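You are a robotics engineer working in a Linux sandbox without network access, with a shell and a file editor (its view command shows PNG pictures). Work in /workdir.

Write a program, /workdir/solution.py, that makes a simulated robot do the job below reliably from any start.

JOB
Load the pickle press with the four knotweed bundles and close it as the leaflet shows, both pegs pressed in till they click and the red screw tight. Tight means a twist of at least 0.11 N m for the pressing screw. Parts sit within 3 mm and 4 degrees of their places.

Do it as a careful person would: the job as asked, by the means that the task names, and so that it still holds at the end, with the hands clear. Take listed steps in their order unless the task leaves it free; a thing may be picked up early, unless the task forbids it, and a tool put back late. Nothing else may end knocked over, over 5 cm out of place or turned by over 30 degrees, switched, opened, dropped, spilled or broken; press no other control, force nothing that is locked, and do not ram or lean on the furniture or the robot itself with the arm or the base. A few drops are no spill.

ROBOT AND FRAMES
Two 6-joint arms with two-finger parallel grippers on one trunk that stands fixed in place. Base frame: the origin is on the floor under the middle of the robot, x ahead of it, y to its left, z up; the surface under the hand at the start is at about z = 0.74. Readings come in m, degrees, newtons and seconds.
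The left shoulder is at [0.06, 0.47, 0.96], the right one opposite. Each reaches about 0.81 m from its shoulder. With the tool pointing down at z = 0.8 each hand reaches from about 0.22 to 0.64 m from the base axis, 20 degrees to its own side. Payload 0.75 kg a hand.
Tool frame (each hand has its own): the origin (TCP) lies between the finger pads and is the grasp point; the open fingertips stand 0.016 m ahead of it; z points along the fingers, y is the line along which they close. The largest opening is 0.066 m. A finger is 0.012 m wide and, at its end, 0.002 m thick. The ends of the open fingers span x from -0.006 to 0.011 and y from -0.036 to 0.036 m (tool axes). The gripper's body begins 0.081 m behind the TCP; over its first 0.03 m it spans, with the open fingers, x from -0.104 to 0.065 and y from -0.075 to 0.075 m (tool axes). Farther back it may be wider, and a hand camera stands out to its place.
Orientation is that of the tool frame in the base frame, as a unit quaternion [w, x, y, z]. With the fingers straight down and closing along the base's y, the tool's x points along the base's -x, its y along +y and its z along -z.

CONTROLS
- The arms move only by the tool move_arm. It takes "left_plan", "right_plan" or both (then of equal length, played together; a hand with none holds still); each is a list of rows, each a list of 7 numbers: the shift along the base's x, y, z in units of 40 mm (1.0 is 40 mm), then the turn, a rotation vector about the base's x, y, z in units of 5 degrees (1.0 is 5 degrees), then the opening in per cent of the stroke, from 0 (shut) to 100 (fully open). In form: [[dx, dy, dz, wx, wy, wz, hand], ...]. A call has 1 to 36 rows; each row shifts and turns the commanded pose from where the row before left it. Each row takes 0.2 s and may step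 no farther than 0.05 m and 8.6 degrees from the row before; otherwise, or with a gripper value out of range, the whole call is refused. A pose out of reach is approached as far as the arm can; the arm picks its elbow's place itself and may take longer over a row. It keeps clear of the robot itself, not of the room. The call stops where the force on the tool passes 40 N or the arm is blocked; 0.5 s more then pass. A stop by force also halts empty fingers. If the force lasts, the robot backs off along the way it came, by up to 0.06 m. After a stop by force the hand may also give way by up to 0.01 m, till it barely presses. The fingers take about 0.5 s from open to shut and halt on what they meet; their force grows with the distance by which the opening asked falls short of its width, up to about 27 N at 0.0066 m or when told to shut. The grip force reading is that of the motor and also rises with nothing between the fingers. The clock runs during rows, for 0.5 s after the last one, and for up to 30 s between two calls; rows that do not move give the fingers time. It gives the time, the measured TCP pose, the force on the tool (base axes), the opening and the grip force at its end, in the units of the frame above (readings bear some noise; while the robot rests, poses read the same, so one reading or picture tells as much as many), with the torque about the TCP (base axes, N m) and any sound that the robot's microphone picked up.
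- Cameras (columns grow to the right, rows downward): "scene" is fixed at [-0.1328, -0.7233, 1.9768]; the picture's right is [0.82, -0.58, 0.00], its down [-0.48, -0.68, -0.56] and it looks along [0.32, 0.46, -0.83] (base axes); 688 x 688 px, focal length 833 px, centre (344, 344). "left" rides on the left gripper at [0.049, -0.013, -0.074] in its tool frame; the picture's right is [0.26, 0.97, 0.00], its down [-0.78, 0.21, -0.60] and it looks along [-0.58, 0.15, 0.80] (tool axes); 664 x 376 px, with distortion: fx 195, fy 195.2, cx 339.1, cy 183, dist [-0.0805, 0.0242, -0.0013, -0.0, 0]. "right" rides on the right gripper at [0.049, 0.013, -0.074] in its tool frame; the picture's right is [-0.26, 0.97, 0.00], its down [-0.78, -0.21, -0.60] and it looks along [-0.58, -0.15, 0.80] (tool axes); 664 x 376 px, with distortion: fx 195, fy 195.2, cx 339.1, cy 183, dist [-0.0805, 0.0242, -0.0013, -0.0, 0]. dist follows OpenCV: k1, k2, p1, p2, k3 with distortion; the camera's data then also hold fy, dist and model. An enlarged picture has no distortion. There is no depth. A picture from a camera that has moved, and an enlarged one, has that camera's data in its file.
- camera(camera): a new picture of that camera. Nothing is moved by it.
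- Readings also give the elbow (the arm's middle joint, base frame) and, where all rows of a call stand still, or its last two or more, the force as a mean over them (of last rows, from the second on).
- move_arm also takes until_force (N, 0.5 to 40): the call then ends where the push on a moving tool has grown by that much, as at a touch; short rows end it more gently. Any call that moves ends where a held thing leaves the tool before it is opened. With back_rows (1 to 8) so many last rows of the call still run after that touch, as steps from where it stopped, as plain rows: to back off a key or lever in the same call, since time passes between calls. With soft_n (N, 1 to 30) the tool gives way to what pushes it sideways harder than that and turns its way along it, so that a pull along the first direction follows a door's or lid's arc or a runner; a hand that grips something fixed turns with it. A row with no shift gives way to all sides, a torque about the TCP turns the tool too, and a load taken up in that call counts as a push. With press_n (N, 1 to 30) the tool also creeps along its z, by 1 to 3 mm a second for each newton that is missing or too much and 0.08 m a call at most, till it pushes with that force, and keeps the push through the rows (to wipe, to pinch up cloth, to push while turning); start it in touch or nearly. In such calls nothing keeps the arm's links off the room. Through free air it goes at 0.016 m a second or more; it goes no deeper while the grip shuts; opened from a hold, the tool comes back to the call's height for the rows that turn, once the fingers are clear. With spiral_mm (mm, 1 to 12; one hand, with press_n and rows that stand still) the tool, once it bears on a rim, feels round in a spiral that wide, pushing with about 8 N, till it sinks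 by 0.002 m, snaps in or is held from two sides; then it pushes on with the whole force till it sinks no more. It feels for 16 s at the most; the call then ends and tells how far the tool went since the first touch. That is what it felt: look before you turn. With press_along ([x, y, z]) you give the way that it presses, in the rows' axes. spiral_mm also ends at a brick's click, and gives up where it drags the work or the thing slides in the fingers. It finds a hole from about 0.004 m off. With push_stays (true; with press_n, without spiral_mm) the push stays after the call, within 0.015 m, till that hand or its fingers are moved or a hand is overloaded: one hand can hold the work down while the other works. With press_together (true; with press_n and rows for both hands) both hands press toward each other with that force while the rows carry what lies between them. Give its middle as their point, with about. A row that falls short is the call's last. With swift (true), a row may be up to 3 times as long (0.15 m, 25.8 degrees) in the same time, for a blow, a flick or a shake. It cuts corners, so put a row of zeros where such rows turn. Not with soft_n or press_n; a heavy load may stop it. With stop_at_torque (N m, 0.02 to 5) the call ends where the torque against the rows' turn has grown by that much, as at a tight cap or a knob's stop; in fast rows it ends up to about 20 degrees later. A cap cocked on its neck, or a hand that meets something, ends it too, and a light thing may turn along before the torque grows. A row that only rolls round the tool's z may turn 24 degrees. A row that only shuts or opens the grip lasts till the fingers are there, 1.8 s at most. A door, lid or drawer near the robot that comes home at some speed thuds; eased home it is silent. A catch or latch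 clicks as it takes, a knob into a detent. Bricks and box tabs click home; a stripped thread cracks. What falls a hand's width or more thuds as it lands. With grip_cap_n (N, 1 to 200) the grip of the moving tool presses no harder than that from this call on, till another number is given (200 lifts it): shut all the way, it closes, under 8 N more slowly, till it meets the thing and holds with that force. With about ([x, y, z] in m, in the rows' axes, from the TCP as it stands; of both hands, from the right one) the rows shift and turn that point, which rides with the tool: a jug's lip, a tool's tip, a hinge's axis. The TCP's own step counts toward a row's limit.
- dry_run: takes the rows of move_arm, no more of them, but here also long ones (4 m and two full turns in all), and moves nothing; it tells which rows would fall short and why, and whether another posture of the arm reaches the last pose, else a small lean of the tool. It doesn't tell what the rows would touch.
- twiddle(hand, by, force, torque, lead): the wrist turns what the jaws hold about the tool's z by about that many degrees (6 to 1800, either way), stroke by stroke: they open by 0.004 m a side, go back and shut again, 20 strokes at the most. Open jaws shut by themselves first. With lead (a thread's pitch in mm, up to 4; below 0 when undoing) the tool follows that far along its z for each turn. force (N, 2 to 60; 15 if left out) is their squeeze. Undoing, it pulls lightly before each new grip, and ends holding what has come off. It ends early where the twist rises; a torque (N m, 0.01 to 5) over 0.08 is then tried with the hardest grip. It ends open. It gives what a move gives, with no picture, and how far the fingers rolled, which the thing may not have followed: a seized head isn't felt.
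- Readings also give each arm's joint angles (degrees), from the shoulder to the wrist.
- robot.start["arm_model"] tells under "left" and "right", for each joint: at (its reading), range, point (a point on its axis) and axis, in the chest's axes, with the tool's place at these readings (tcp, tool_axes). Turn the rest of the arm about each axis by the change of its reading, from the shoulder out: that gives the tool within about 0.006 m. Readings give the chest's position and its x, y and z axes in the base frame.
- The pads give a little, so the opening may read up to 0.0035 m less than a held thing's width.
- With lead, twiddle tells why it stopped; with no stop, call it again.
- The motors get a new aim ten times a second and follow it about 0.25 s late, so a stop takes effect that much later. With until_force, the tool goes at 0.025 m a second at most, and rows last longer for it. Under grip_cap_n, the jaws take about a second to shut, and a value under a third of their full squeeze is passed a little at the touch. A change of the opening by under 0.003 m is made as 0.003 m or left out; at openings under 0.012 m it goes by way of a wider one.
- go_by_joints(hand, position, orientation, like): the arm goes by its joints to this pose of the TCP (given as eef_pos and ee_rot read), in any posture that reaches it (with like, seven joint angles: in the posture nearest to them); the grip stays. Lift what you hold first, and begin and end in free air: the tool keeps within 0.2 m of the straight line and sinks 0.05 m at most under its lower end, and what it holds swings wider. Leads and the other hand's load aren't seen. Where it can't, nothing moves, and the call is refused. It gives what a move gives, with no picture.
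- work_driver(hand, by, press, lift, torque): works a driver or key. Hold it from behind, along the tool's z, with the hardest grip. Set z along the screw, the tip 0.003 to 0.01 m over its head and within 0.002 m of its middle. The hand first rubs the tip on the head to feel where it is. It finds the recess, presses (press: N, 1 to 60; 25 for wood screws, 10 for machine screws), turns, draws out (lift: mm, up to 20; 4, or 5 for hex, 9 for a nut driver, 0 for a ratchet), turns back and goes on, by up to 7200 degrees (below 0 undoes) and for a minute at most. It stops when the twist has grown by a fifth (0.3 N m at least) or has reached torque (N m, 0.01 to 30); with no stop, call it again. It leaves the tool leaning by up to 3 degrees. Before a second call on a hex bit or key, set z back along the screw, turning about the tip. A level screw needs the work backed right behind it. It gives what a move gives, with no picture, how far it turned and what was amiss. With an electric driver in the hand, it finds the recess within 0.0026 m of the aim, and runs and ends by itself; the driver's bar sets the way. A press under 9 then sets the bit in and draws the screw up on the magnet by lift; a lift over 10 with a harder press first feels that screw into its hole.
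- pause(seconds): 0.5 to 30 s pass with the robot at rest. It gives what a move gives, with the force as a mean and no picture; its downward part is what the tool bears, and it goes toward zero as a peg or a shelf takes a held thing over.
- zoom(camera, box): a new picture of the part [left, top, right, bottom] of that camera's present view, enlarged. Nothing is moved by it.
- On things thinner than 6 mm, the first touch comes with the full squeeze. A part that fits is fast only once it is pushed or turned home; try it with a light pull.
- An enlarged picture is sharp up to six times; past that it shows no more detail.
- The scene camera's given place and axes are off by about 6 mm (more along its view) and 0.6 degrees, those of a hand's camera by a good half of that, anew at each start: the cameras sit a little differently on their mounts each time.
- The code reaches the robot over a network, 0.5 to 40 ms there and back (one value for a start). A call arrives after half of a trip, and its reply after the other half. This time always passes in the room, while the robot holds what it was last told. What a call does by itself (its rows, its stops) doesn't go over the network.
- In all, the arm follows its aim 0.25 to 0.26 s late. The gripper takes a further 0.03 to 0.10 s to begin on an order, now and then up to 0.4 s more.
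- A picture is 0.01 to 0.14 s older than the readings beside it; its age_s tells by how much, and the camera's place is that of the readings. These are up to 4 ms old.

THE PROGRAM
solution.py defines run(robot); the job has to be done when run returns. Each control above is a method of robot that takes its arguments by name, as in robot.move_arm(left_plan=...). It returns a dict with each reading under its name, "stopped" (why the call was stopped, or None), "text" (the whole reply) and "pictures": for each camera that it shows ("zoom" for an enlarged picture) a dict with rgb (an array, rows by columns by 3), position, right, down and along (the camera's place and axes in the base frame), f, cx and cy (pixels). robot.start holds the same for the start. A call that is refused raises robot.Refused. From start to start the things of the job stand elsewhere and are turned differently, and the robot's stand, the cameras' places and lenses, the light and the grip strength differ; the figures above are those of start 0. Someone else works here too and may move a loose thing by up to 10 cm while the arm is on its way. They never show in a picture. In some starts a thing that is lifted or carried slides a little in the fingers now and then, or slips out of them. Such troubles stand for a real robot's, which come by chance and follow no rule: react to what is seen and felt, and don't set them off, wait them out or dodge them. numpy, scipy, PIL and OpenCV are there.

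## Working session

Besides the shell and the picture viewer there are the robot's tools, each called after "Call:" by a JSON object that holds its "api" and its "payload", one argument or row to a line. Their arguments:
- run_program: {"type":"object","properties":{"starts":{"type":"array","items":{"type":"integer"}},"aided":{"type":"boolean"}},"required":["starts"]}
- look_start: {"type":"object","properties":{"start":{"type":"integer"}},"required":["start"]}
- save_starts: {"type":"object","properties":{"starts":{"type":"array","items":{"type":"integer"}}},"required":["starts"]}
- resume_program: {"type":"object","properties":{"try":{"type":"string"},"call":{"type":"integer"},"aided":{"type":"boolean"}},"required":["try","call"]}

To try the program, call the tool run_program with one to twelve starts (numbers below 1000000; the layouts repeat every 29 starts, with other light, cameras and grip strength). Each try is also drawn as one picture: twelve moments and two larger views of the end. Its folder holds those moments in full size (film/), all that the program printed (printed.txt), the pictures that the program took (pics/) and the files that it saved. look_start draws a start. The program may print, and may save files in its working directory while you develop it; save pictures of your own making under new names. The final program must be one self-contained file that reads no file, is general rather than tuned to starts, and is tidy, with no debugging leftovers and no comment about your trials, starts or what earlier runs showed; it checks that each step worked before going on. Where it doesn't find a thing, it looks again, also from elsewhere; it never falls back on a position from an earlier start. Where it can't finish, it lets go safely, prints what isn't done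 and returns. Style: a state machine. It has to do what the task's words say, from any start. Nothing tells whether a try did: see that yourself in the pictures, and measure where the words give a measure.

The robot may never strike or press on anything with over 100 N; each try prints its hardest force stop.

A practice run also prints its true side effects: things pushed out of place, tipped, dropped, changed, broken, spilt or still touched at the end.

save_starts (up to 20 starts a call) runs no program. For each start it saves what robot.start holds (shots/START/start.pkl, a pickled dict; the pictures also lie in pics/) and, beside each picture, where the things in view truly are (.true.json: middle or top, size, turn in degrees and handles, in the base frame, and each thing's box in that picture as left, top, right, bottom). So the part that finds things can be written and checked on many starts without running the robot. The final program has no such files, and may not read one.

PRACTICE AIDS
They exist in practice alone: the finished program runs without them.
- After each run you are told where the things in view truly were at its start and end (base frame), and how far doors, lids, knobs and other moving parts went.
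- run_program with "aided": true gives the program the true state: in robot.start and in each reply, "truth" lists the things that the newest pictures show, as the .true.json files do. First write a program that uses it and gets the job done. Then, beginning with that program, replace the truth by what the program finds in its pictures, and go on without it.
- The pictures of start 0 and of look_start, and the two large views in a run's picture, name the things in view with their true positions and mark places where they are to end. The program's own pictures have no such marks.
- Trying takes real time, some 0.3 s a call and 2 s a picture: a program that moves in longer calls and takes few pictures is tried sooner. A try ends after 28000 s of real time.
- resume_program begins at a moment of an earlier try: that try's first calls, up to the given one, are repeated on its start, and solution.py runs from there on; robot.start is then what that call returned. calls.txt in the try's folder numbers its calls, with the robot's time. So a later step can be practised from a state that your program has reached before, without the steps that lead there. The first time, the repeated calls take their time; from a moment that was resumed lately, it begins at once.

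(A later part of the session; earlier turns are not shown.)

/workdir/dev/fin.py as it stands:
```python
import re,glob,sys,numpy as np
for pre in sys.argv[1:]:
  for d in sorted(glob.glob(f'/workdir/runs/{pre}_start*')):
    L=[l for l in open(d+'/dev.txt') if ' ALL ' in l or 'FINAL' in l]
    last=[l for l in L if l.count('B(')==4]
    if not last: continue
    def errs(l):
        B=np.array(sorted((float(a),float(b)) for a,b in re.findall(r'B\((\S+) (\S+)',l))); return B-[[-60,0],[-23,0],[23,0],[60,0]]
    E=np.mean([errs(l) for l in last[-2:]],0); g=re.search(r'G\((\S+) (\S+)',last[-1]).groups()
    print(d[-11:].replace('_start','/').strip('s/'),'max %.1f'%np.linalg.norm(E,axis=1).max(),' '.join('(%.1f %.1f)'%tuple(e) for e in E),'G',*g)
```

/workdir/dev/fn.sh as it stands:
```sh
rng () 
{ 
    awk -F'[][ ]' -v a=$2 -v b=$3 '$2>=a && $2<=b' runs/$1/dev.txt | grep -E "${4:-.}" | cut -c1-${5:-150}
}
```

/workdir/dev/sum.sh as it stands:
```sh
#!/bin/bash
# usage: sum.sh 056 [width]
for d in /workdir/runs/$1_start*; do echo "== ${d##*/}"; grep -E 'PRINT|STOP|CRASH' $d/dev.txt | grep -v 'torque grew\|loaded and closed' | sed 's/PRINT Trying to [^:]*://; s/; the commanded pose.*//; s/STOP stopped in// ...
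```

Call:
{"api": "run_program", "payload": {
  "starts": [62,64,68,70,74,69,75,78,79,80],
  "aided": true
}}

```text
start 62: the program ran to its end; ended at 1290 s after 875 calls; force stops 0; side effects: none; picture: runs/063_start62/film.png
truly, at the start (base frame, m): pickle press tub middle [0.409, 0.067, 0.773], turned -143.0 degrees; drain grid middle [0.39, 0.267, 0.761], turned 0.0 degrees; knotweed bundle middle [0.306, 0.415, 0.762], turned 11.0 degrees; knotweed bundle middle [0.364, 0.394, 0.762], turned -2.0 degrees; knotweed bundle middle [0.418, 0.39, 0.762], turned 1.0 degrees; knotweed bundle middle [0.507, 0.44, 0.761], turned 131.0 degrees; pressing plate middle [0.368, -0.116, 0.758], turned 2.0 degrees; pickle press lid middle [0.387, -0.248, 0.761], turned 3.0 degrees; locking peg middle [0.348, -0.361, 0.758], turned -87.0 degrees; locking peg middle [0.539, -0.077, 0.75], turned -104.0 degrees; pressing screw middle [0.338, -0.459, 0.753], turned 33.0 degrees; pickle press board middle [0.386, -0.232, 0.754], turned -87.0 degrees; knotweed bundle board middle [0.391, 0.329, 0.744], turned -90.0 degrees; pickle press leaflet middle [0.679, 0.042, 0.873], turned -89.0 degrees
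truly, at the end (base frame, m): pickle press tub middle [0.335, 0.068, 0.773], turned -176.0 degrees; drain grid middle [0.335, 0.068, 0.757], turned -176.0 degrees; knotweed bundle middle [0.312, 0.068, 0.762], turned -176.0 degrees; knotweed bundle middle [0.395, 0.07, 0.762], turned -177.0 degrees; knotweed bundle middle [0.275, 0.066, 0.762], turned 4.0 degrees; knotweed bundle middle [0.357, 0.069, 0.762], turned 3.0 degrees; pressing plate middle [0.335, 0.068, 0.786], turned 4.0 degrees; pickle press lid middle [0.336, 0.067, 0.813], turned -176.0 degrees; locking peg middle [0.431, 0.074, 0.811], turned -111.0 degrees; locking peg middle [0.24, 0.061, 0.811], turned -38.0 degrees; pressing screw middle [0.336, 0.067, 0.821], turned 116.0 degrees; pickle press board middle [0.386, -0.232, 0.754], turned -87.0 degrees; knotweed bundle board middle [0.391, 0.329, 0.744], turned -90.0 degrees
[875] The press is loaded and closed, both pegs have clicked and the screw is tight.

start 64: the program ran to its end; ended at 1676 s after 1122 calls; force stops 0; side effects: none; picture: runs/063_start64/film.png
truly, at the start (base frame, m): pickle press tub middle [0.486, 0.07, 0.773], turned -89.0 degrees; drain grid middle [0.46, 0.266, 0.761], turned 0.0 degrees; knotweed bundle middle [0.365, 0.474, 0.759], turned -5.0 degrees; knotweed bundle middle [0.433, 0.393, 0.762], turned -2.0 degrees; knotweed bundle middle [0.487, 0.389, 0.762], turned 1.0 degrees; knotweed bundle middle [0.62, 0.484, 0.754], turned -38.0 degrees; pressing plate middle [0.447, -0.13, 0.758], turned -3.0 degrees; pickle press lid middle [0.44, -0.25, 0.761], turned -3.0 degrees; locking peg middle [0.408, -0.466, 0.75], turned 27.0 degrees; locking peg middle [0.477, -0.376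, 0.758], turned 66.0 degrees; pressing screw middle [0.314, -0.37, 0.757], turned 53.0 degrees; pickle press board middle [0.441, -0.234, 0.754], turned -93.0 degrees; knotweed bundle board middle [0.46, 0.328, 0.744], turned -90.0 degrees
truly, at the end (base frame, m): pickle press tub middle [0.388, 0.084, 0.773], turned -21.0 degrees; drain grid middle [0.388, 0.085, 0.757], turned 160.0 degrees; knotweed bundle middle [0.331, 0.106, 0.762], turned -20.0 degrees; knotweed bundle middle [0.445, 0.063, 0.762], turned 162.0 degrees; knotweed bundle middle [0.367, 0.093, 0.762], turned 161.0 degrees; knotweed bundle middle [0.41, 0.077, 0.762], turned 160.0 degrees; pressing plate middle [0.39, 0.084, 0.786], turned -21.0 degrees; pickle press lid middle [0.389, 0.084, 0.813], turned -20.0 degrees; locking peg middle [0.298, 0.118, 0.811], turned -71.0 degrees; locking peg middle [0.478, 0.051, 0.811], turned -98.0 degrees; pressing screw middle [0.389, 0.084, 0.821], turned 113.0 degrees; pickle press board middle [0.441, -0.233, 0.754], turned -93.0 degrees
[1122] The press is loaded and closed, both pegs have clicked and the screw is tight.

start 68: the program ran to its end; ended at 1163 s after 814 calls; force stops 0; side effects: none; picture: runs/063_start68/film.png
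truly, at the start (base frame, m): pickle press tub middle [0.458, -0.007, 0.773], turned -175.0 degrees; drain grid middle [0.461, 0.217, 0.761], turned -2.0 degrees; knotweed bundle middle [0.384, 0.342, 0.762], turned 0.0 degrees; knotweed bundle middle [0.438, 0.345, 0.762], turned -4.0 degrees; knotweed bundle middle [0.492, 0.339, 0.762], turned -1.0 degrees; knotweed bundle middle [0.611, 0.324, 0.754], turned -10.0 degrees; pressing plate middle [0.411, -0.163, 0.758], turned 4.0 degrees; pickle press lid middle [0.419, -0.283, 0.761], turned 4.0 degrees; locking peg middle [0.335, -0.518, 0.75], turned 83.0 degrees; locking peg middle [0.638, -0.266, 0.75], turned -149.0 degrees; pressing screw middle [0.411, -0.449, 0.753], turned 82.0 degrees; pickle press board middle [0.418, -0.267, 0.754], turned -86.0 degrees; knotweed bundle board middle [0.463, 0.279, 0.744], turned -92.0 degrees
truly, at the end (base frame, m): pickle press tub middle [0.389, 0.066, 0.773], turned 177.0 degrees; drain grid middle [0.389, 0.066, 0.757], turned -3.0 degrees; knotweed bundle middle [0.45, 0.063, 0.762], turned 178.0 degrees; knotweed bundle middle [0.33, 0.07, 0.762], turned -4.0 degrees; knotweed bundle middle [0.412, 0.065, 0.762], turned -3.0 degrees; knotweed bundle middle [0.365, 0.069, 0.762], turned -3.0 degrees; pressing plate middle [0.39, 0.065, 0.786], turned -4.0 degrees; pickle press lid middle [0.39, 0.066, 0.813], turned -3.0 degrees; locking peg middle [0.485, 0.06, 0.811], turned -95.0 degrees; locking peg middle [0.294, 0.071, 0.811], turned -77.0 degrees; pressing screw middle [0.39, 0.066, 0.822], turned 131.0 degrees; pickle press board middle [0.418, -0.267, 0.754], turned -86.0 degrees
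[814] The press is loaded and closed, both pegs have clicked and the screw is tight.

start 70: the program ran to its end; ended at 1015 s after 743 calls; force stops 0; side effects: none; picture: runs/063_start70/film.png
truly, at the start (base frame, m): pickle press tub middle [0.42, 0.105, 0.773], turned -92.0 degrees; drain grid middle [0.468, 0.291, 0.761], turned 172.0 degrees; knotweed bundle middle [0.299, 0.48, 0.762], turned 13.0 degrees; knotweed bundle middle [0.372, 0.443, 0.762], turned -3.0 degrees; knotweed bundle middle [0.426, 0.439, 0.762], turned 0.0 degrees; knotweed bundle middle [0.526, 0.482, 0.759], turned 60.0 degrees; pressing plate middle [0.416, -0.084, 0.758], turned -1.0 degrees; pickle press lid middle [0.414, -0.204, 0.761], turned -1.0 degrees; locking peg middle [0.658, -0.265, 0.75], turned -114.0 degrees; locking peg middle [0.379, -0.338, 0.758], turned 57.0 degrees; pressing screw middle [0.5, -0.419, 0.753], turned 150.0 degrees; pickle press board middle [0.414, -0.188, 0.754], turned -91.0 degrees; knotweed bundle board middle [0.399, 0.378, 0.744], turned -91.0 degrees; pickle press leaflet middle [0.679, 0.08, 0.873], turned -91.0 degrees
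truly, at the end (base frame, m): pickle press tub middle [0.349, 0.093, 0.773], turned 162.0 degrees; drain grid middle [0.348, 0.094, 0.757], turned 162.0 degrees; knotweed bundle middle [0.327, 0.1, 0.762], turned -18.0 degrees; knotweed bundle middle [0.291, 0.112, 0.762], turned -18.0 degrees; knotweed bundle middle [0.371, 0.086, 0.762], turned 162.0 degrees; knotweed bundle middle [0.407, 0.073, 0.762], turned -18.0 degrees; pressing plate middle [0.348, 0.092, 0.786], turned -18.0 degrees; pickle press lid middle [0.348, 0.094, 0.813], turned -18.0 degrees; locking peg middle [0.258, 0.123, 0.811], turned -88.0 degrees; locking peg middle [0.44, 0.063, 0.811], turned -65.0 degrees; pressing screw middle [0.348, 0.094, 0.821], turned -179.0 degrees; pickle press board middle [0.414, -0.188, 0.754], turned -91.0 degrees; knotweed bundle board middle [0.399, 0.378, 0.744], turned -91.0 degrees
[743] The press is loaded and closed, both pegs have clicked and the screw is tight.

start 74: the program ran to its end; ended at 1237 s after 844 calls; force stops 0; side effects: none; picture: runs/063_start74/film.png
truly, at the start (base frame, m): pickle press tub middle [0.472, 0.083, 0.773], turned 1.0 degrees; drain grid middle [0.501, 0.263, 0.761], turned 8.0 degrees; knotweed bundle middle [0.37, 0.386, 0.762], turned 4.0 degrees; knotweed bundle middle [0.424, 0.393, 0.762], turned 0.0 degrees; knotweed bundle middle [0.478, 0.381, 0.762], turned -2.0 degrees; knotweed bundle middle [0.687, 0.448, 0.754], turned -168.0 degrees; pressing plate middle [0.46, -0.139, 0.758], turned 0.0 degrees; pickle press lid middle [0.46, -0.259, 0.761], turned 0.0 degrees; locking peg middle [0.317, -0.027, 0.75], turned -136.0 degrees; locking peg middle [0.597, -0.424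, 0.75], turned 174.0 degrees; pressing screw middle [0.359, -0.396, 0.761], turned 144.0 degrees; knotweed bundle board middle [0.453, 0.329, 0.744], turned -88.0 degrees; pickle press board middle [0.46, -0.243, 0.754], turned -90.0 degrees
truly, at the end (base frame, m): pickle press tub middle [0.409, 0.098, 0.773], turned -20.0 degrees; drain grid middle [0.408, 0.098, 0.757], turned -20.0 degrees; knotweed bundle middle [0.466, 0.077, 0.762], turned 162.0 degrees; knotweed bundle middle [0.352, 0.119, 0.762], turned -19.0 degrees; knotweed bundle middle [0.43, 0.092, 0.762], turned 161.0 degrees; knotweed bundle middle [0.386, 0.106, 0.762], turned -19.0 degrees; pressing plate middle [0.41, 0.1, 0.786], turned -20.0 degrees; pickle press lid middle [0.409, 0.098, 0.813], turned -20.0 degrees; locking peg middle [0.499, 0.066, 0.811], turned 119.0 degrees; locking peg middle [0.319, 0.131, 0.811], turned -91.0 degrees; pressing screw middle [0.409, 0.098, 0.821], turned 177.0 degrees; pickle press board middle [0.46, -0.243, 0.754], turned -90.0 degrees
[844] The press is loaded and closed, both pegs have clicked and the screw is tight.

start 69: the program ran to its end; ended at 1256 s after 896 calls; force stops 0; side effects: none; picture: runs/063_start69/film.png
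truly, at the start (base frame, m): pickle press tub middle [0.508, 0.165, 0.773], turned -96.0 degrees; drain grid middle [0.476, 0.366, 0.761], turned 0.0 degrees; knotweed bundle middle [0.395, 0.488, 0.762], turned 2.0 degrees; knotweed bundle middle [0.448, 0.493, 0.762], turned -2.0 degrees; knotweed bundle middle [0.502, 0.489, 0.762], turned 1.0 degrees; knotweed bundle middle [0.578, 0.502, 0.762], turned 3.0 degrees; pressing plate middle [0.483, -0.03, 0.758], turned -4.0 degrees; pickle press lid middle [0.474, -0.15, 0.761], turned -4.0 degrees; locking peg middle [0.298, -0.371, 0.75], turned -114.0 degrees; locking peg middle [0.371, -0.397, 0.75], turned 73.0 degrees; pressing screw middle [0.439, -0.311, 0.753], turned 97.0 degrees; pickle press board middle [0.475, -0.134, 0.754], turned -94.0 degrees
truly, at the end (base frame, m): pickle press tub middle [0.425, 0.143, 0.773], turned 163.0 degrees; drain grid middle [0.423, 0.144, 0.757], turned 163.0 degrees; knotweed bundle middle [0.483, 0.124, 0.762], turned 163.0 degrees; knotweed bundle middle [0.366, 0.162, 0.762], turned -17.0 degrees; knotweed bundle middle [0.447, 0.136, 0.762], turned 163.0 degrees; knotweed bundle middle [0.403, 0.15, 0.762], turned -18.0 degrees; pressing plate middle [0.424, 0.145, 0.786], turned -17.0 degrees; pickle press lid middle [0.425, 0.143, 0.813], turned -17.0 degrees; locking peg middle [0.516, 0.115, 0.811], turned -113.0 degrees; locking peg middle [0.333, 0.172, 0.811], turned -58.0 degrees; pressing screw middle [0.425, 0.143, 0.821], turned 109.0 degrees
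[896] The press is loaded and closed, both pegs have clicked and the screw is tight.

start 75: the program ran to its end; ended at 2098 s after 1511 calls; force stops 1, the hardest at 40 N; side effects: none; picture: runs/063_start75/film.png
truly, at the start (base frame, m): pickle press tub middle [0.509, 0.115, 0.773], turned 34.0 degrees; drain grid middle [0.51, 0.316, 0.761], turned 0.0 degrees; knotweed bundle middle [0.429, 0.438, 0.762], turned 2.0 degrees; knotweed bundle middle [0.483, 0.443, 0.762], turned -2.0 degrees; knotweed bundle middle [0.537, 0.439, 0.762], turned 1.0 degrees; knotweed bundle middle [0.648, 0.352, 0.754], turned -162.0 degrees; pressing plate middle [0.468, -0.081, 0.758], turned 3.0 degrees; pickle press lid middle [0.474, -0.201, 0.761], turned 3.0 degrees; locking peg middle [0.356, -0.282, 0.751], turned 133.0 degrees; locking peg middle [0.456, -0.275, 0.758], turned 82.0 degrees; pressing screw middle [0.584, -0.412, 0.753], turned 14.0 degrees; pickle press board middle [0.473, -0.185, 0.754], turned -87.0 degrees; knotweed bundle board middle [0.51, 0.378, 0.744], turned -90.0 degrees
truly, at the end (base frame, m): pickle press tub middle [0.386, 0.098, 0.773], turned 88.0 degrees; drain grid middle [0.388, 0.097, 0.757], turned -92.0 degrees; knotweed bundle middle [0.385, 0.036, 0.762], turned 88.0 degrees; knotweed bundle middle [0.389, 0.123, 0.762], turned -91.0 degrees; knotweed bundle middle [0.386, 0.075, 0.762], turned -91.0 degrees; pressing plate middle [0.388, 0.098, 0.786], turned -92.0 degrees; pickle press lid middle [0.386, 0.099, 0.813], turned 88.0 degrees; locking peg middle [0.389, 0.194, 0.811], turned 108.0 degrees; locking peg middle [0.384, 0.002, 0.811], turned 47.0 degrees; pressing screw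 middle [0.386, 0.099, 0.821], turned -173.0 degrees
/workdir/dev/sol.py:526: RuntimeWarning: invalid value encountered in sqrt
  self.surprise = np.sqrt(self.twist @ stiffness @ self.twist)
[1511] The press is loaded and closed, both pegs have clicked and the screw is tight.

start 78: the program ran to its end; ended at 1297 s after 924 calls; force stops 0; side effects: none; picture: runs/063_start78/film.png
truly, at the start (base frame, m): pickle press tub middle [0.428, 0.071, 0.773], turned -170.0 degrees; drain grid middle [0.374, 0.247, 0.76], turned 100.0 degrees; knotweed bundle middle [0.518, 0.357, 0.762], turned 82.0 degrees; knotweed bundle middle [0.383, 0.443, 0.762], turned -2.0 degrees; knotweed bundle middle [0.437, 0.439, 0.762], turned 1.0 degrees; knotweed bundle middle [0.329, 0.562, 0.754], turned 86.0 degrees; pressing plate middle [0.413, -0.079, 0.758], turned -2.0 degrees; pickle press lid middle [0.408, -0.199, 0.761], turned -2.0 degrees; locking peg middle [0.4, -0.288, 0.758], turned -112.0 degrees; locking peg middle [0.289, -0.271, 0.752], turned -179.0 degrees; pressing screw middle [0.31, -0.428, 0.753], turned 44.0 degrees; knotweed bundle board middle [0.41, 0.378, 0.744], turned -90.0 degrees; pickle press board middle [0.409, -0.183, 0.754], turned -92.0 degrees; pickle press leaflet middle [0.675, 0.11, 0.873], turned -90.0 degrees
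truly, at the end (base frame, m): pickle press tub middle [0.366, 0.068, 0.773], turned 177.0 degrees; drain grid middle [0.366, 0.068, 0.757], turned 177.0 degrees; knotweed bundle middle [0.343, 0.069, 0.762], turned -2.0 degrees; knotweed bundle middle [0.306, 0.071, 0.762], turned -3.0 degrees; knotweed bundle middle [0.389, 0.068, 0.762], turned 179.0 degrees; knotweed bundle middle [0.427, 0.065, 0.762], turned -179.0 degrees; pressing plate middle [0.367, 0.068, 0.786], turned -3.0 degrees; pickle press lid middle [0.367, 0.068, 0.813], turned -2.0 degrees; locking peg middle [0.462, 0.063, 0.811], turned -119.0 degrees; locking peg middle [0.27, 0.072, 0.811], turned -91.0 degrees; pressing screw middle [0.367, 0.068, 0.821], turned -161.0 degrees; pickle press board middle [0.408, -0.183, 0.754], turned -93.0 degrees; knotweed bundle board middle [0.41, 0.378, 0.744], turned -90.0 degrees
[924] The press is loaded and closed, both pegs have clicked and the screw is tight.

start 79: the program ran to its end; ended at 1083 s after 726 calls; force stops 0; side effects: none; picture: runs/063_start79/film.png
truly, at the start (base frame, m): pickle press tub middle [0.485, 0.041, 0.773], turned 144.0 degrees; drain grid middle [0.438, 0.232, 0.761], turned -16.0 degrees; knotweed bundle middle [0.359, 0.468, 0.76], turned 21.0 degrees; knotweed bundle middle [0.429, 0.394, 0.762], turned 1.0 degrees; knotweed bundle middle [0.484, 0.393, 0.762], turned 4.0 degrees; knotweed bundle middle [0.579, 0.432, 0.759], turned 40.0 degrees; pressing plate middle [0.46, -0.139, 0.758], turned 0.0 degrees; pickle press lid middle [0.46, -0.259, 0.761], turned 0.0 degrees; locking peg middle [0.575, -0.346, 0.758], turned 142.0 degrees; locking peg middle [0.612, -0.226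, 0.75], turned 90.0 degrees; pressing screw middle [0.433, -0.468, 0.753], turned 175.0 degrees; knotweed bundle board middle [0.46, 0.331, 0.744], turned -87.0 degrees; pickle press board middle [0.46, -0.243, 0.754], turned -90.0 degrees; pickle press leaflet middle [0.728, 0.048, 0.873], turned -90.0 degrees
truly, at the end (base frame, m): pickle press tub middle [0.36, 0.042, 0.773], turned 90.0 degrees; drain grid middle [0.36, 0.043, 0.757], turned 90.0 degrees; knotweed bundle middle [0.361, 0.103, 0.762], turned -90.0 degrees; knotweed bundle middle [0.362, -0.019, 0.762], turned 92.0 degrees; knotweed bundle middle [0.361, 0.065, 0.762], turned 90.0 degrees; knotweed bundle middle [0.361, 0.018, 0.762], turned 90.0 degrees; pressing plate middle [0.362, 0.041, 0.786], turned -90.0 degrees; pickle press lid middle [0.361, 0.042, 0.813], turned 90.0 degrees; locking peg middle [0.36, 0.138, 0.811], turned -121.0 degrees; locking peg middle [0.36, -0.054, 0.811], turned -89.0 degrees; pressing screw middle [0.361, 0.042, 0.821], turned -179.0 degrees; pickle press board middle [0.459, -0.243, 0.754], turned -90.0 degrees
[726] The press is loaded and closed, both pegs have clicked and the screw is tight.

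start 80: the program ran to its end; ended at 1103 s after 796 calls; force stops 0; side effects: none; picture: runs/063_start80/film.png
truly, at the start (base frame, m): pickle press tub middle [0.464, 0.025, 0.773], turned 17.0 degrees; drain grid middle [0.46, 0.266, 0.761], turned 0.0 degrees; knotweed bundle middle [0.59, 0.305, 0.754], turned -9.0 degrees; knotweed bundle middle [0.433, 0.393, 0.762], turned -2.0 degrees; knotweed bundle middle [0.491, 0.373, 0.762], turned 164.0 degrees; knotweed bundle middle [0.505, 0.509, 0.754], turned 35.0 degrees; pressing plate middle [0.442, -0.137, 0.758], turned 0.0 degrees; pickle press lid middle [0.443, -0.257, 0.761], turned 0.0 degrees; locking peg middle [0.606, -0.458, 0.75], turned 121.0 degrees; locking peg middle [0.299, -0.433, 0.75], turned -75.0 degrees; pressing screw middle [0.66, -0.346, 0.753], turned -123.0 degrees; pickle press board middle [0.443, -0.241, 0.754], turned -90.0 degrees; pickle press leaflet middle [0.729, 0.021, 0.873], turned -96.0 degrees
truly, at the end (base frame, m): pickle press tub middle [0.4, 0.063, 0.773], turned 2.0 degrees; drain grid middle [0.4, 0.062, 0.757], turned 2.0 degrees; knotweed bundle middle [0.377, 0.062, 0.762], turned 1.0 degrees; knotweed bundle middle [0.462, 0.063, 0.762], turned -176.0 degrees; knotweed bundle middle [0.423, 0.065, 0.762], turned 1.0 degrees; knotweed bundle middle [0.339, 0.061, 0.762], turned -179.0 degrees; pressing plate middle [0.402, 0.062, 0.786], turned 2.0 degrees; pickle press lid middle [0.401, 0.063, 0.813], turned 2.0 degrees; locking peg middle [0.305, 0.059, 0.811], turned -72.0 degrees; locking peg middle [0.496, 0.066, 0.811], turned -103.0 degrees; pressing screw middle [0.401, 0.063, 0.821], turned -170.0 degrees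; pickle press board middle [0.443, -0.241, 0.754], turned -90.0 degrees
[796] The press is loaded and closed, both pegs have clicked and the screw is tight.
```

```bash
cd /workdir; dev/sum.sh 063 130; python3 dev/fin.py 063
```

```text
== 063_start62
[90 112]  the grid is not where it was
[323 428]  the bundle does not sit in its place
G(0.0 0.0 4 y0 t0) B(-22.9 1.6 22 y0 t0) B(60.0 -2.2 22 y-1 t0) B(-60.0 2.2 22 y0 t0) B(22.0 -0.5 22 y-1 t0) 
== 063_start64
[99 122]  not found: screw
[158 218]  not found: screw
[218 323]  not found: screw
[277 412]  not found: screw
[336 499]  not found: screw
[416 622]  the grid is not where it was
[971 1401]  the screw is not where it was
G(0.4 -0.9 4 y1 t0) B(61.1 -0.1 22 y1 t0) B(-60.7 -0.8 22 y3 t0) B(22.8 -0.9 22 y2 t0) B(-23.0 -1.3 22 y1 t0) 
== 063_start68
[186 237]  the bundle does not sit in its place
[523 681]  the lid did not sink into the tub
G(0.0 0.0 4 y0 t0) B(61.1 0.2 22 y1 t0) B(-59.1 0.9 22 y-1 t0) B(23.0 0.2 22 y0 t0) B(-24.1 1.7 22 y0 t0) 
== 063_start69
[237 282]  the bundle does not sit in its place
[496 630]  the plate caught on the tub
[524 665]  the plate caught on the tub
G(-2.2 0.4 4 y0 t0) B(61.0 -1.2 22 y0 t0) B(-62.0 0.9 22 y-0 t0) B(23.1 -0.3 22 y0 t0) B(-23.1 0.3 22 y-1 t0) 
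== 063_start70
[429 517]  the plate is not where it was
G(-1.3 0.6 4 y0 t0) B(-23.1 -0.1 22 y0 t0) B(-61.0 0.1 22 y0 t0) B(23.1 0.1 22 y0 t0) B(61.3 -1.1 22 y0 t0) 
== 063_start74
G(-0.9 -0.3 4 y0 t0) B(60.7 -0.2 22 y2 t0) B(-60.7 0.2 22 y1 t0) B(21.8 1.5 22 y1 t0) B(-24.3 -0.3 22 y1 t0) 
== 063_start75
[107 161]  the grid caught on the tub
[129 185]  the grid is askew
[158 232]  the grid caught on the tub
[209 307]  the grid caught on the tub
[234 337]  the grid caught on the tub
[414 546]  the bundle does not sit in its place
[537 707]  the bundle does not sit in its place
[554 744]  row 4 (left hand): the force on the tool passed its limit at 40 N (the readings are from after the stop)
[555 745]  the left arm was held back: stopped in row 4 (left hand): the force on the tool passed its limit at 40 N (the readings 
[742 982]  the bundle does not sit in its place
[790 1047]  the bundle does not sit in its place
[844 1116]  the bundle does not sit in its place
[899 1190]  the bundle does not sit in its place
[1091 1454]  the plate does not come to its place
[1306 1757]  the peg is not where it was
G(-0.9 -2.0 4 y0 t0) B(62.0 0.2 22 y1 t0) B(-62.0 -1.2 22 y0 t0) B(25.1 -2.1 22 y1 t0) B(-23.0 -0.8 22 y1 t57) 
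== 063_start78
[203 245]  not found: tub
G(0.0 0.0 4 y0 t0) B(-23.0 -0.2 22 y1 t0) B(-60.1 -0.1 22 y0 t0) B(23.0 1.2 22 y2 t0) B(61.1 0.2 22 y4 t0) 
== 063_start79
[187 237]  the bundle does not sit in its place
G(1.0 0.0 4 y0 t0) B(61.0 -1.0 22 y0 t57) B(-61.0 -2.0 22 y2 t0) B(23.0 -1.0 22 y0 t0) B(-24.0 -1.0 22 y0 t0) 
== 063_start80
[535 707]  the peg has slid in the fingers
G(-0.0 -1.0 4 y0 t0) B(-23.0 -0.2 22 y-1 t0) B(62.0 -2.2 22 y2 t0) B(23.1 1.2 22 y-1 t0) B(-61.0 0.1 22 y-1 t0) 
063/62 max 2.1 (-0.5 1.7) (0.1 1.5) (-1.0 -0.5) (0.0 -2.1) G 0.0 0.0
063/64 max 0.8 (-0.4 0.3) (0.2 -0.5) (0.1 -0.5) (0.8 0.3) G 0.4 -0.9
063/68 max 2.0 (0.4 0.4) (-1.6 1.2) (-0.5 0.2) (0.6 0.2) G 0.0 0.0
063/69 max 2.1 (-1.9 0.5) (0.5 -0.1) (0.7 -0.6) (1.1 -1.7) G -2.2 0.4
063/70 max 1.6 (-1.2 -0.5) (-0.4 -0.6) (0.1 -0.1) (1.1 -1.1) G -1.3 0.6
063/74 max 1.7 (-0.4 0.3) (-0.7 -0.2) (-1.2 1.1) (1.0 -0.7) G -0.9 -0.3
063/75 max 2.3 (-2.0 -0.7) (-0.5 -0.3) (1.6 -1.6) (1.5 0.7) G -0.9 -2.0
063/78 max 1.1 (-0.6 -0.5) (0.0 0.1) (0.0 0.9) (1.1 -0.5) G 0.0 0.0
063/79 max 1.8 (-1.0 -1.6) (-1.0 -0.2) (0.0 0.2) (1.0 0.1) G 1.0 0.0
063/80 max 3.0 (-1.5 0.0) (-0.5 -0.3) (-0.4 0.8) (1.6 -2.5) G -0.0 -1.0
```

```bash
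cd /workdir; . dev/fn.sh; for r in 80 78; do echo == $r; rng 063_start$r 0 2000 'ALL|REVIEW|FINAL' 200; done
```

```text
== 80
[172 193] REVIEW True grid [-0.8 -1.   4. ] yaw -0.5 tilt 0.2 TRUE [-1. -1.  4.] yaw 0 tilt 0
[172 193] ALL G(-1.0 -1.0 4 y0 t0)
[238 278] REVIEW True bundle [60.8 -1.2 21.8] yaw 1.3 tilt 0.3 TRUE [61.1 -2.9 22. ] yaw 1 tilt 0
[238 278] ALL G(-1.0 -1.0 4 y-1 t0) B(61.1 -2.9 22 y1 t0)
[289 350] REVIEW True bundle [-61.1  -0.3  21.5] yaw -0.3 tilt 0.1 TRUE [-62.   -0.1  22. ] yaw -1 tilt 0
[289 350] ALL G(-1.0 -1.0 4 y-1 t0) B(61.1 -2.9 22 y1 t0) B(-62.0 -0.1 22 y-1 t0)
[339 426] REVIEW True bundle [22.1  0.4 21.6] yaw -0.1 tilt 0.2 TRUE [22.   0.4 22. ] yaw -1 tilt 0
[339 426] ALL G(-1.0 -1.0 4 y-1 t0) B(61.1 -2.9 22 y1 t0) B(22.0 0.4 22 y-1 t0) B(-62.0 -0.1 22 y-1 t0)
[388 493] REVIEW True bundle [-23.8   0.4  21.6] yaw -0.3 tilt 0.2 TRUE [-24.   -0.4  22. ] yaw -1 tilt 0
[388 493] ALL G(-1.0 -1.0 4 y-1 t0) B(-24.0 -0.4 22 y-1 t0) B(61.1 -2.9 22 y1 t0) B(22.0 0.4 22 y-1 t0) B(-62.0 -0.1 22 y-1 t0)
[393 502] REVIEW True bundle [-24.    0.2  21.7] yaw -0.3 tilt 0.1 TRUE [-24.   -0.4  22. ] yaw -1 tilt 0
[393 502] ALL G(-1.0 -1.0 4 y-1 t0) B(-24.0 -0.4 22 y-1 t0) B(61.1 -2.9 22 y1 t0) B(22.0 0.4 22 y-1 t0) B(-62.0 -0.1 22 y-1 t0)
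[395 502] REVIEW True bundle [60.5 -1.4 21.7] yaw 2.0 tilt 0.2 TRUE [61.1 -2.9 22. ] yaw 1 tilt 0
[395 502] ALL G(-1.0 -1.0 4 y-1 t0) B(-24.0 -0.4 22 y-1 t0) B(61.1 -2.9 22 y1 t0) B(22.0 0.4 22 y-1 t0) B(-62.0 -0.1 22 y-1 t0)
[397 502] REVIEW True bundle [22.1  0.9 21.7] yaw -0.5 tilt 0.2 TRUE [22.   0.4 22. ] yaw -1 tilt 0
[397 502] ALL G(-1.0 -1.0 4 y-1 t0) B(-24.0 -0.4 22 y-1 t0) B(61.1 -2.9 22 y1 t0) B(22.0 0.4 22 y-1 t0) B(-62.0 -0.1 22 y-1 t0)
[399 502] REVIEW True bundle [-61.8   0.1  21.7] yaw -0.4 tilt 0.1 TRUE [-62.   -0.1  22. ] yaw -1 tilt 0
[399 502] ALL G(-1.0 -1.0 4 y-1 t0) B(-24.0 -0.4 22 y-1 t0) B(61.1 -2.9 22 y1 t0) B(22.0 0.4 22 y-1 t0) B(-62.0 -0.1 22 y-1 t0)
[464 582] REVIEW True plate [ 0.1 -1.  35.2] yaw -0.2 tilt 0.6 TRUE [ 0.  -2.  35.5] yaw 0 tilt 0
[464 582] ALL G(-1.0 -1.0 4 y-1 t0) B(-24.0 -0.4 22 y-1 t0) B(61.1 -2.9 22 y1 t0) B(22.0 0.4 22 y-1 t0) B(-62.0 -0.1 22 y-1 t0) P(0.0 -2.0 36 y0 t0)
[796 1102] FINAL G(-0.0 -1.0 4 y0 t0) B(-23.0 -0.2 22 y-1 t0) B(62.0 -2.2 22 y2 t0) B(23.1 1.2 22 y-1 t0) B(-61.0 0.1 22 y-1 t0) P(2.0 -1.1 36 y0 t0) L(1.0 -0.0 60 y0 t0) p(-95.1 -0.7 79 y-74 t1) p(96
== 78
[300 387] REVIEW True grid [-0.5 -0.5  4.1] yaw -0.2 tilt 0.1 TRUE [-1.  0.  4.] yaw 0 tilt 0
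[300 387] ALL G(-1.0 0.0 4 y0 t0)
[380 485] REVIEW True bundle [61.3 -0.7 21.8] yaw 2.2 tilt 0.3 TRUE [62.  -0.1 22. ] yaw 3 tilt 0
[380 485] ALL G(-1.0 0.0 4 y0 t0) B(62.0 -0.1 22 y3 t0)
[442 560] REVIEW True bundle [-60.   -1.   21.9] yaw -0.1 tilt 0.1 TRUE [-61.    0.1  22. ] yaw 0 tilt 0
[442 560] ALL G(-1.0 0.0 4 y0 t0) B(-61.0 0.1 22 y0 t0) B(62.0 -0.1 22 y3 t0)
[490 627] REVIEW True bundle [22.7  0.7 21.8] yaw 0.9 tilt 0.3 TRUE [23.   1.6 22. ] yaw 1 tilt 0
[490 627] ALL G(-1.0 0.0 4 y0 t0) B(-61.0 0.1 22 y0 t0) B(23.0 1.6 22 y1 t0) B(62.0 -0.1 22 y3 t0)
[537 689] REVIEW True bundle [-23.    0.9  21.6] yaw 0.8 tilt 0.0 TRUE [-23.    0.4  22. ] yaw 1 tilt 0
[537 689] ALL G(-1.0 0.0 4 y0 t0) B(-23.0 0.4 22 y1 t0) B(-61.0 0.1 22 y0 t0) B(23.0 1.6 22 y1 t0) B(62.0 -0.1 22 y3 t0)
[542 700] REVIEW True bundle [-23.1   0.7  21.7] yaw 0.9 tilt 0.1 TRUE [-23.    0.4  22. ] yaw 1 tilt 0
[542 700] ALL G(-1.0 0.0 4 y0 t0) B(-23.0 0.4 22 y1 t0) B(-61.0 0.1 22 y0 t0) B(23.0 1.6 22 y1 t0) B(62.0 -0.1 22 y3 t0)
[544 700] REVIEW True bundle [61.5 -0.4 21.7] yaw 2.9 tilt 0.2 TRUE [62.  -0.1 22. ] yaw 3 tilt 0
[544 700] ALL G(-1.0 0.0 4 y0 t0) B(-23.0 0.4 22 y1 t0) B(-61.0 0.1 22 y0 t0) B(23.0 1.6 22 y1 t0) B(62.0 -0.1 22 y3 t0)
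[546 700] REVIEW True bundle [-60.7  -0.2  21.7] yaw 0.2 tilt 0.1 TRUE [-61.    0.1  22. ] yaw 0 tilt 0
[546 700] ALL G(-1.0 0.0 4 y0 t0) B(-23.0 0.4 22 y1 t0) B(-61.0 0.1 22 y0 t0) B(23.0 1.6 22 y1 t0) B(62.0 -0.1 22 y3 t0)
[548 700] REVIEW True bundle [22.9  1.3 21.7] yaw 1.3 tilt 0.2 TRUE [23.   1.6 22. ] yaw 1 tilt 0
[548 700] ALL G(-1.0 0.0 4 y0 t0) B(-23.0 0.4 22 y1 t0) B(-61.0 0.1 22 y0 t0) B(23.0 1.6 22 y1 t0) B(62.0 -0.1 22 y3 t0)
[615 789] REVIEW True plate [ 0.5  0.7 35.1] yaw -0.3 tilt 0.2 TRUE [ 0.   0.  35.5] yaw 0 tilt 0
[615 789] ALL G(-1.0 -1.0 4 y0 t0) B(-23.0 0.4 22 y1 t0) B(-61.0 -0.9 22 y0 t0) B(23.0 0.6 22 y1 t0) B(61.0 -1.1 22 y3 t0) P(0.0 0.0 36 y0 t0)
[924 1297] FINAL G(0.0 0.0 4 y0 t0) B(-23.0 -0.2 22 y1 t0) B(-60.1 -0.1 22 y0 t0) B(23.0 1.2 22 y2 t0) B(61.1 0.2 22 y4 t0) P(1.0 0.1 36 y0 t0) L(1.0 0.1 60 y1 t0) p(96.1 0.0 79 y64 t1) p(-96.1 -1.0 7
```

```bash
cd /workdir; . dev/fn.sh; rng 063_start75 530 562 . 170 | grep -v refit; rng 063_start75 0 2000 'ALL|REVIEW|TOOK|SITE' 170 | head -60
```

```text
[530 700]  measure left tub span 4/1 match 0.81 mk 1.00 shown 0.31 surp 1.0 [-0.3  0.2 -0.2 -0.2  0.1 -0.2] err [  8.2 -13.5  -0.4] yaw -0.3
[530 700] SIGHT bundle [-22.8   0.4  44.1] yaw -0.0 tilt 0.4 TRUE [-23.    0.2  44. ] yaw 2 tilt 69
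[531 703] grip left 34.0 -> 34.3 0.0
[532 705] line left [386.   73.  834.8] lag [ 1.1 -0.8  0.4] F [ 2.4 -4.3 -2.5] w 34.3
[532 705] LAID [-23.    0.   42.7] grasp [0.5 5.4 9.8]
[533 707] travel left [0.39 0.07 0.83] q [-56.  43.  71.  14.  59. 125.] bias [ 8.4 -3.   1.2 -4.1  4.6  5.2]
[534 707]  measure left tub span 4/2 match 0.96 mk 1.00 shown 0.56 surp 1.0 [ 1.1  0.3  0.3  0.  -0.1  0.3] err [  9.4 -13.4   0.1] yaw 0.2
[535 707]  measure left bundle span 5/5 match 0.90 mk 0.93 shown 1.00 surp 3.3 [ 1.  -3.3 -2.   1.4  0.7 -4. ] err [  8.9 -13.1  -2. ] yaw 0.0
[536 707]  measure right tub span 4/1 match 0.96 mk 1.00 shown 0.83 surp 0.7 [-0.3  0.2 -0.4  0.1  0.  -0. ] err [  8.7 -13.3  -0.6] yaw -0.0
[537 707]  measure right bundle span 4/6 match 0.88 mk 0.96 shown 0.57 surp 1.3 [-1.  -1.6  1.1 -0.2  0.2 -1. ] err [  7.8 -14.4   1.1] yaw -0.3
[537 707] REVIEW False bundle [-25.7  -0.7  21.5] yaw -3.6 tilt 0.4 TRUE [-26.   -0.9  22. ] yaw -4 tilt 57
[537 707] ALL G(-2.0 -1.1 4 y0 t0) B(60.0 1.1 22 y1 t0) B(-62.0 -1.2 22 y0 t0) B(23.1 -1.2 22 y1 t0) B(-26.0 -0.9 22 y-4 t57)
[537 707] PRINT Trying to lay the four bundles on the grid: the bundle does not sit in its place
[537 707] STATE BUNDLES t 920 cpu 145
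[538 714] travel right [ 0.09 -0.24  1.  ] q [ 82. 102. 113.   0.  78.   2.] bias [ 0.6 -3.7 -4.5 -4.1 -2.7  2.7]
[539 718] travel left [0.4  0.22 0.95] q [-24.  73.  98. -32.  55.  88.] bias [ 7.8 -3.1  1.2 -4.2  4.8  5.2]
[540 718]  measure left bundle span 33/11 match 0.63 mk 0.71 shown 0.64 surp 2.2 [-12.1 -14.8  -7.6   0.1   5.5  -2. ] err [-2.7  8.3 -7.8] yaw -5.4
[541 718]  measure left bundle span 4/7 match 0.83 mk 0.94 shown 0.47 surp 1.5 [  0.8 -14.5 -14.7   0.    0.9  -0.7] err [  8.4   7.7 -14.9] yaw -2.5
[542 718]  measure left tub span 16/8 match 0.48 mk 0.19 shown 0.96 surp 3.7 [-2.5  6.9 -9.9 -0.1  0.4  1.1] err [  6.   -6.7 -10.1] yaw 1.2
[542 718] direct 9.7
[542 718] relay 4.2
[543 724] grip left 35.3 -> 35.0 0.0
[544 729] travel left [0.41 0.09 0.84] q [-42.  47.  78. -21.  50. -20.] bias [12.7 -0.7  2.6 -4.4  3.6  5.6]
[545 729]  measure left bundle span 17/6 match 0.50 mk 0.28 shown 0.99 surp 1.6 [ 0.5 -0.9  3.6 -2.3 -0.  -2.2] err [ 8.6 16.5  4.3] yaw -4.4
[546 730] travel left [0.41 0.09 0.81] q [-44.  44.  79. -14.  46. -23.] bias [11.8 -9.7  5.1 -4.3  3.8  5.8]
[548 735] settle left lag [-0.5 -0.8  0.8] trim [ 0.2  0.   0.  -0.4 -0.3  0.4]
[549 735]  measure left bundle span 4/4 match 0.86 mk 0.94 shown 0.97 surp 1.9 [-0.4 -1.8  1.   2.1 -0.8 -0.4] err [  7.5 -13.3  -1.8] yaw 0.1
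[553 743] settle left lag [-1.6 -1.5 -1.4] trim [-0.2 -0.4 -0.2  0.  -0.1  0.3]
[554 744] STOP stopped in row 4 (left hand): the force on the tool passed its limit at 40 N (the readings are from after the stop); the commanded pose is now the measured
[554 744] KEY stops so far 1, the hardest at 40 N
[555 745] PRINT Trying to lay the four bundles on the grid: the left arm was held back: stopped in row 4 (left hand): the force on the tool passed its limit at 40 N (the 
[556 747] line left [406.6  78.9 790.8] lag [ 1.6 -1.9  7.7] F [ 3.1 -4.3 -2.8] w 34.3
[557 751] travel left [0.1  0.23 1.  ] q [-83. 102. 113.   0.  78.  -3.] bias [11.7 -7.2  4.5 -5.8  4.   5.9]
[557 751] STATE BUNDLES t 954 cpu 153
[558 756] travel left [0.36 0.17 0.98] q [-43.  78.  96.  -6.  56.  37.] bias [11.7 -7.2  4.5 -5.8  4.   5.9]
[559 756]  measure left bundle span 29/11 match 0.79 mk 0.88 shown 0.93 surp 1.9 [14.  -3.5  3.3 -0.9 -1.9  2.2] err [ 21.9 -14.6  -0.5] yaw 2.6
[560 756]  measure left bundle span 4/6 match 0.78 mk 0.94 shown 1.00 surp 0.5 [ 0.4 -0.7 -1.2 -0.7 -0.9  0.6] err [  9.9 -12.1  -4.6] yaw 2.2
[561 756]  measure left tub span 19/8 match 0.97 mk 1.00 shown 1.00 surp 3.3 [  0.9 -12.2  10.8  -1.7  -0.2  -0. ] err [  7.5 -10.2  -1.9] yaw 1.7
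[562 756]  measure left tub span 4/2 match 0.97 mk 1.00 shown 1.00 surp 0.4 [-0.1  0.   0.8 -0.1 -0.  -0. ] err [  7.4  -5.  -11.7] yaw 1.8
[47 66] TOOK tub left yaw lean roll 180 0 0 cost 0.9
[62 89] SITE [0.4  0.09] 86.0
[75 112] TOOK grid left yaw lean roll 90 9 0 cost 0.6
[188 279] TOOK grid left yaw lean roll 90 -18 0 cost 1.7
[297 400] REVIEW True grid [-1.6 -1.3  4. ] yaw -0.1 tilt 0.2 TRUE [-2.  -1.1  4. ] yaw 0 tilt 0
[297 400] ALL G(-2.0 -1.1 4 y0 t0)
[314 435] TOOK bundle left yaw lean roll -90 0 23 cost 3.5
[351 466] REVIEW True bundle [59.9  0.4 21.7] yaw 0.9 tilt 0.3 TRUE [60.   1.1 22. ] yaw 1 tilt 0
[351 466] ALL G(-2.0 -1.1 4 y0 t0) B(60.0 1.1 22 y1 t0)
[369 502] TOOK bundle left yaw lean roll 90 0 23 cost 3.6
[414 546] REVIEW False bundle [-61.8  -1.2  21.8] yaw -0.1 tilt 0.3 TRUE [-62.   -1.2  22. ] yaw 0 tilt 0
[414 546] ALL G(-2.0 -1.1 4 y0 t0) B(60.0 1.1 22 y1 t0) B(-62.0 -1.2 22 y0 t0)
[422 557] REVIEW True bundle [-61.4  -0.5  21.7] yaw -1.1 tilt 0.3 TRUE [-62.   -1.2  22. ] yaw 0 tilt 0
[422 557] ALL G(-2.0 -1.1 4 y0 t0) B(60.0 1.1 22 y1 t0) B(-62.0 -1.2 22 y0 t0)
[437 584] TOOK bundle left yaw lean roll 90 0 0 cost 1.2
[469 618] REVIEW True bundle [23.4 -1.  21.7] yaw 1.1 tilt 0.1 TRUE [23.1 -1.2 22. ] yaw 1 tilt 0
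[469 618] ALL G(-2.0 -1.1 4 y0 t0) B(60.0 1.1 22 y1 t0) B(-62.0 -1.2 22 y0 t0) B(23.1 -1.2 22 y1 t0)
[485 645] TOOK bundle left yaw lean roll 90 8 0 cost 3.0
[537 707] REVIEW False bundle [-25.7  -0.7  21.5] yaw -3.6 tilt 0.4 TRUE [-26.   -0.9  22. ] yaw -4 tilt 57
[537 707] ALL G(-2.0 -1.1 4 y0 t0) B(60.0 1.1 22 y1 t0) B(-62.0 -1.2 22 y0 t0) B(23.1 -1.2 22 y1 t0) B(-26.0 -0.9 22 y-4 t57)
[563 756] REVIEW False bundle [-26.3  -0.8  21.8] yaw -3.9 tilt 0.1 TRUE [-26.   -0.9  22. ] yaw -4 tilt 57
[563 756] ALL G(-1.9 -2.1 4 y0 t0) B(60.0 0.1 22 y1 t0) B(-62.0 -2.2 22 y1 t0) B(24.1 -2.2 22 y1 t0) B(-26.0 -0.9 22 y-4 t57)
[578 781] TOOK bundle left yaw lean roll -90 0 0 cost 10.1
[597 796] REVIEW True bundle [-24.6   1.1  21.5] yaw 0.4 tilt 0.1 TRUE [-25.1   1.1  22. ] yaw 0 tilt 57
[597 796] ALL G(-0.9 -2.0 4 y0 t0) B(61.0 0.1 22 y1 t0) B(-61.0 -2.1 22 y0 t0) B(24.1 -2.2 22 y1 t0) B(-25.1 1.1 22 y0 t57)
[602 808] REVIEW False bundle [-25.5   1.4  21.7] yaw -0.3 tilt 0.2 TRUE [-25.1   1.1  22. ] yaw 0 tilt 57
[602 808] ALL G(-0.9 -2.0 4 y0 t0) B(61.0 0.1 22 y1 t0) B(-61.0 -2.1 22 y0 t0) B(24.1 -2.2 22 y1 t0) B(-25.1 1.1 22 y0 t57)
[604 808] REVIEW True bundle [-61.   -1.2  21.7] yaw 0.1 tilt 0.2 TRUE [-61.   -2.1  22. ] yaw 0 tilt 0
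[604 808] ALL G(-0.9 -2.0 4 y0 t0) B(61.0 0.1 22 y1 t0) B(-61.0 -2.1 22 y0 t0) B(24.1 -2.2 22 y1 t0) B(-25.1 1.1 22 y0 t57)
[606 808] REVIEW True bundle [24.2 -1.1 21.7] yaw 0.8 tilt 0.1 TRUE [24.1 -2.2 22. ] yaw 1 tilt 0
[606 808] ALL G(-0.9 -2.0 4 y0 t0) B(61.0 0.1 22 y1 t0) B(-61.0 -2.1 22 y0 t0) B(24.1 -2.2 22 y1 t0) B(-25.1 1.1 22 y0 t57)
[608 808] REVIEW True bundle [60.9  0.5 21.7] yaw 1.1 tilt 0.0 TRUE [61.   0.1 22. ] yaw 1 tilt 0
[608 808] ALL G(-0.9 -2.0 4 y0 t0) B(61.0 0.1 22 y1 t0) B(-61.0 -2.1 22 y0 t0) B(24.1 -2.2 22 y1 t0) B(-25.1 1.1 22 y0 t57)
[613 813] REVIEW False bundle [-25.1   1.1  21.7] yaw -0.1 tilt 0.2 TRUE [-25.1   1.1  22. ] yaw 0 tilt 57
[613 813] ALL G(-0.9 -2.0 4 y0 t0) B(61.0 0.1 22 y1 t0) B(-61.0 -2.1 22 y0 t0) B(24.1 -2.2 22 y1 t0) B(-25.1 1.1 22 y0 t57)
[625 831] TOOK bundle left yaw lean roll -90 0 0 cost 9.5
[652 857] REVIEW True bundle [-24.5   0.1  21.6] yaw 0.6 tilt 0.1 TRUE [-25.    0.1  22. ] yaw 0 tilt 57
[652 857] ALL G(-0.9 -2.0 4 y0 t0) B(61.0 0.1 22 y1 t0) B(-62.0 -2.2 22 y2 t0) B(24.1 -2.2 22 y1 t0) B(-25.0 0.1 22 y0 t57)
[657 870] REVIEW True bundle [-24.8  -0.2  21.7] yaw 0.3 tilt 0.2 TRUE [-25.    0.1  22. ] yaw 0 tilt 57
[657 870] ALL G(-0.9 -2.0 4 y0 t0) B(61.0 0.1 22 y1 t0) B(-62.0 -2.2 22 y2 t0) B(24.1 -2.2 22 y1 t0) B(-25.0 0.1 22 y0 t57)
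[659 870] REVIEW False bundle [-62.1  -2.   21.8] yaw 1.5 tilt 0.1 TRUE [-62.   -2.2  22. ] yaw 2 tilt 0
[659 870] ALL G(-0.9 -2.0 4 y0 t0) B(61.0 0.1 22 y1 t0) B(-62.0 -2.2 22 y2 t0) B(24.1 -2.2 22 y1 t0) B(-25.0 0.1 22 y0 t57)
[661 870] REVIEW True bundle [24.3 -1.3 21.7] yaw 0.8 tilt 0.1 TRUE [24.1 -2.2 22. ] yaw 1 tilt 0
[661 870] ALL G(-0.9 -2.0 4 y0 t0) B(61.0 0.1 22 y1 t0) B(-62.0 -2.2 22 y2 t0) B(24.1 -2.2 22 y1 t0) B(-25.0 0.1 22 y0 t57)
[663 870] REVIEW True bundle [61.   0.5 21.7] yaw 1.3 tilt 0.1 TRUE [61.   0.1 22. ] yaw 1 tilt 0
[663 870] ALL G(-0.9 -2.0 4 y0 t0) B(61.0 0.1 22 y1 t0) B(-62.0 -2.2 22 y2 t0) B(24.1 -2.2 22 y1 t0) B(-25.0 0.1 22 y0 t57)
[669 875] REVIEW False bundle [-62.1  -1.7  21.7] yaw 1.1 tilt 0.2 TRUE [-62.   -2.2  22. ] yaw 2 tilt 0
[669 875] ALL G(-0.9 -2.0 4 y0 t0) B(61.0 0.1 22 y1 t0) B(-62.0 -2.2 22 y2 t0) B(24.1 -2.2 22 y1 t0) B(-25.0 0.1 22 y0 t57)
[684 905] TOOK bundle left yaw lean roll -90 0 0 cost 2.1
[705 936] REVIEW False bundle [-62.4  -1.8  21.7] yaw 1.5 tilt 0.0 TRUE [-61.9  -3.2  22. ] yaw 2 tilt 0
[705 936] ALL G(-0.9 -2.0 4 y0 t0) B(61.0 0.1 22 y1 t0) B(-61.9 -3.2 22 y2 t0) B(24.1 -2.2 22 y1 t0)
[718 961] TOOK bundle left yaw lean roll 90 0 23 cost 9.1
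[742 982] REVIEW False bundle [-62.9   0.2  21.8] yaw -0.3 tilt 0.2 TRUE [-63.   -0.2  22. ] yaw 0 tilt 0
[742 982] ALL G(-0.9 -2.0 4 y0 t0) B(61.0 0.1 22 y1 t0) B(-63.0 -0.2 22 y0 t0) B(24.1 -2.2 22 y1 t0)
[749 992] REVIEW False bundle [-63.8  -0.1  21.7] yaw 0.6 tilt 0.1 TRUE [-63.   -0.2  22. ] yaw 0 tilt 0
[749 992] ALL G(-0.9 -2.0 4 y0 t0) B(61.0 0.1 22 y1 t0) B(-63.0 -0.2 22 y0 t0) B(24.1 -2.2 22 y1 t0)
[764 1021] TOOK bundle left yaw lean roll 90 0 23 cost 9.6
[790 1047] REVIEW False bundle [-62.9  -1.7  21.7] yaw -0.9 tilt 0.4 TRUE [-63.   -2.2  22. ] yaw 0 tilt 0
[790 1047] ALL G(-1.0 -1.0 4 y0 t0) B(61.0 1.1 22 y1 t0) B(-63.0 -2.2 22 y0 t0) B(25.1 -1.1 22 y1 t0)
[797 1058] REVIEW False bundle [-63.2  -1.4  21.7] yaw -0.8 tilt 0.0 TRUE [-63.   -2.2  22. ] yaw 0 tilt 0
```

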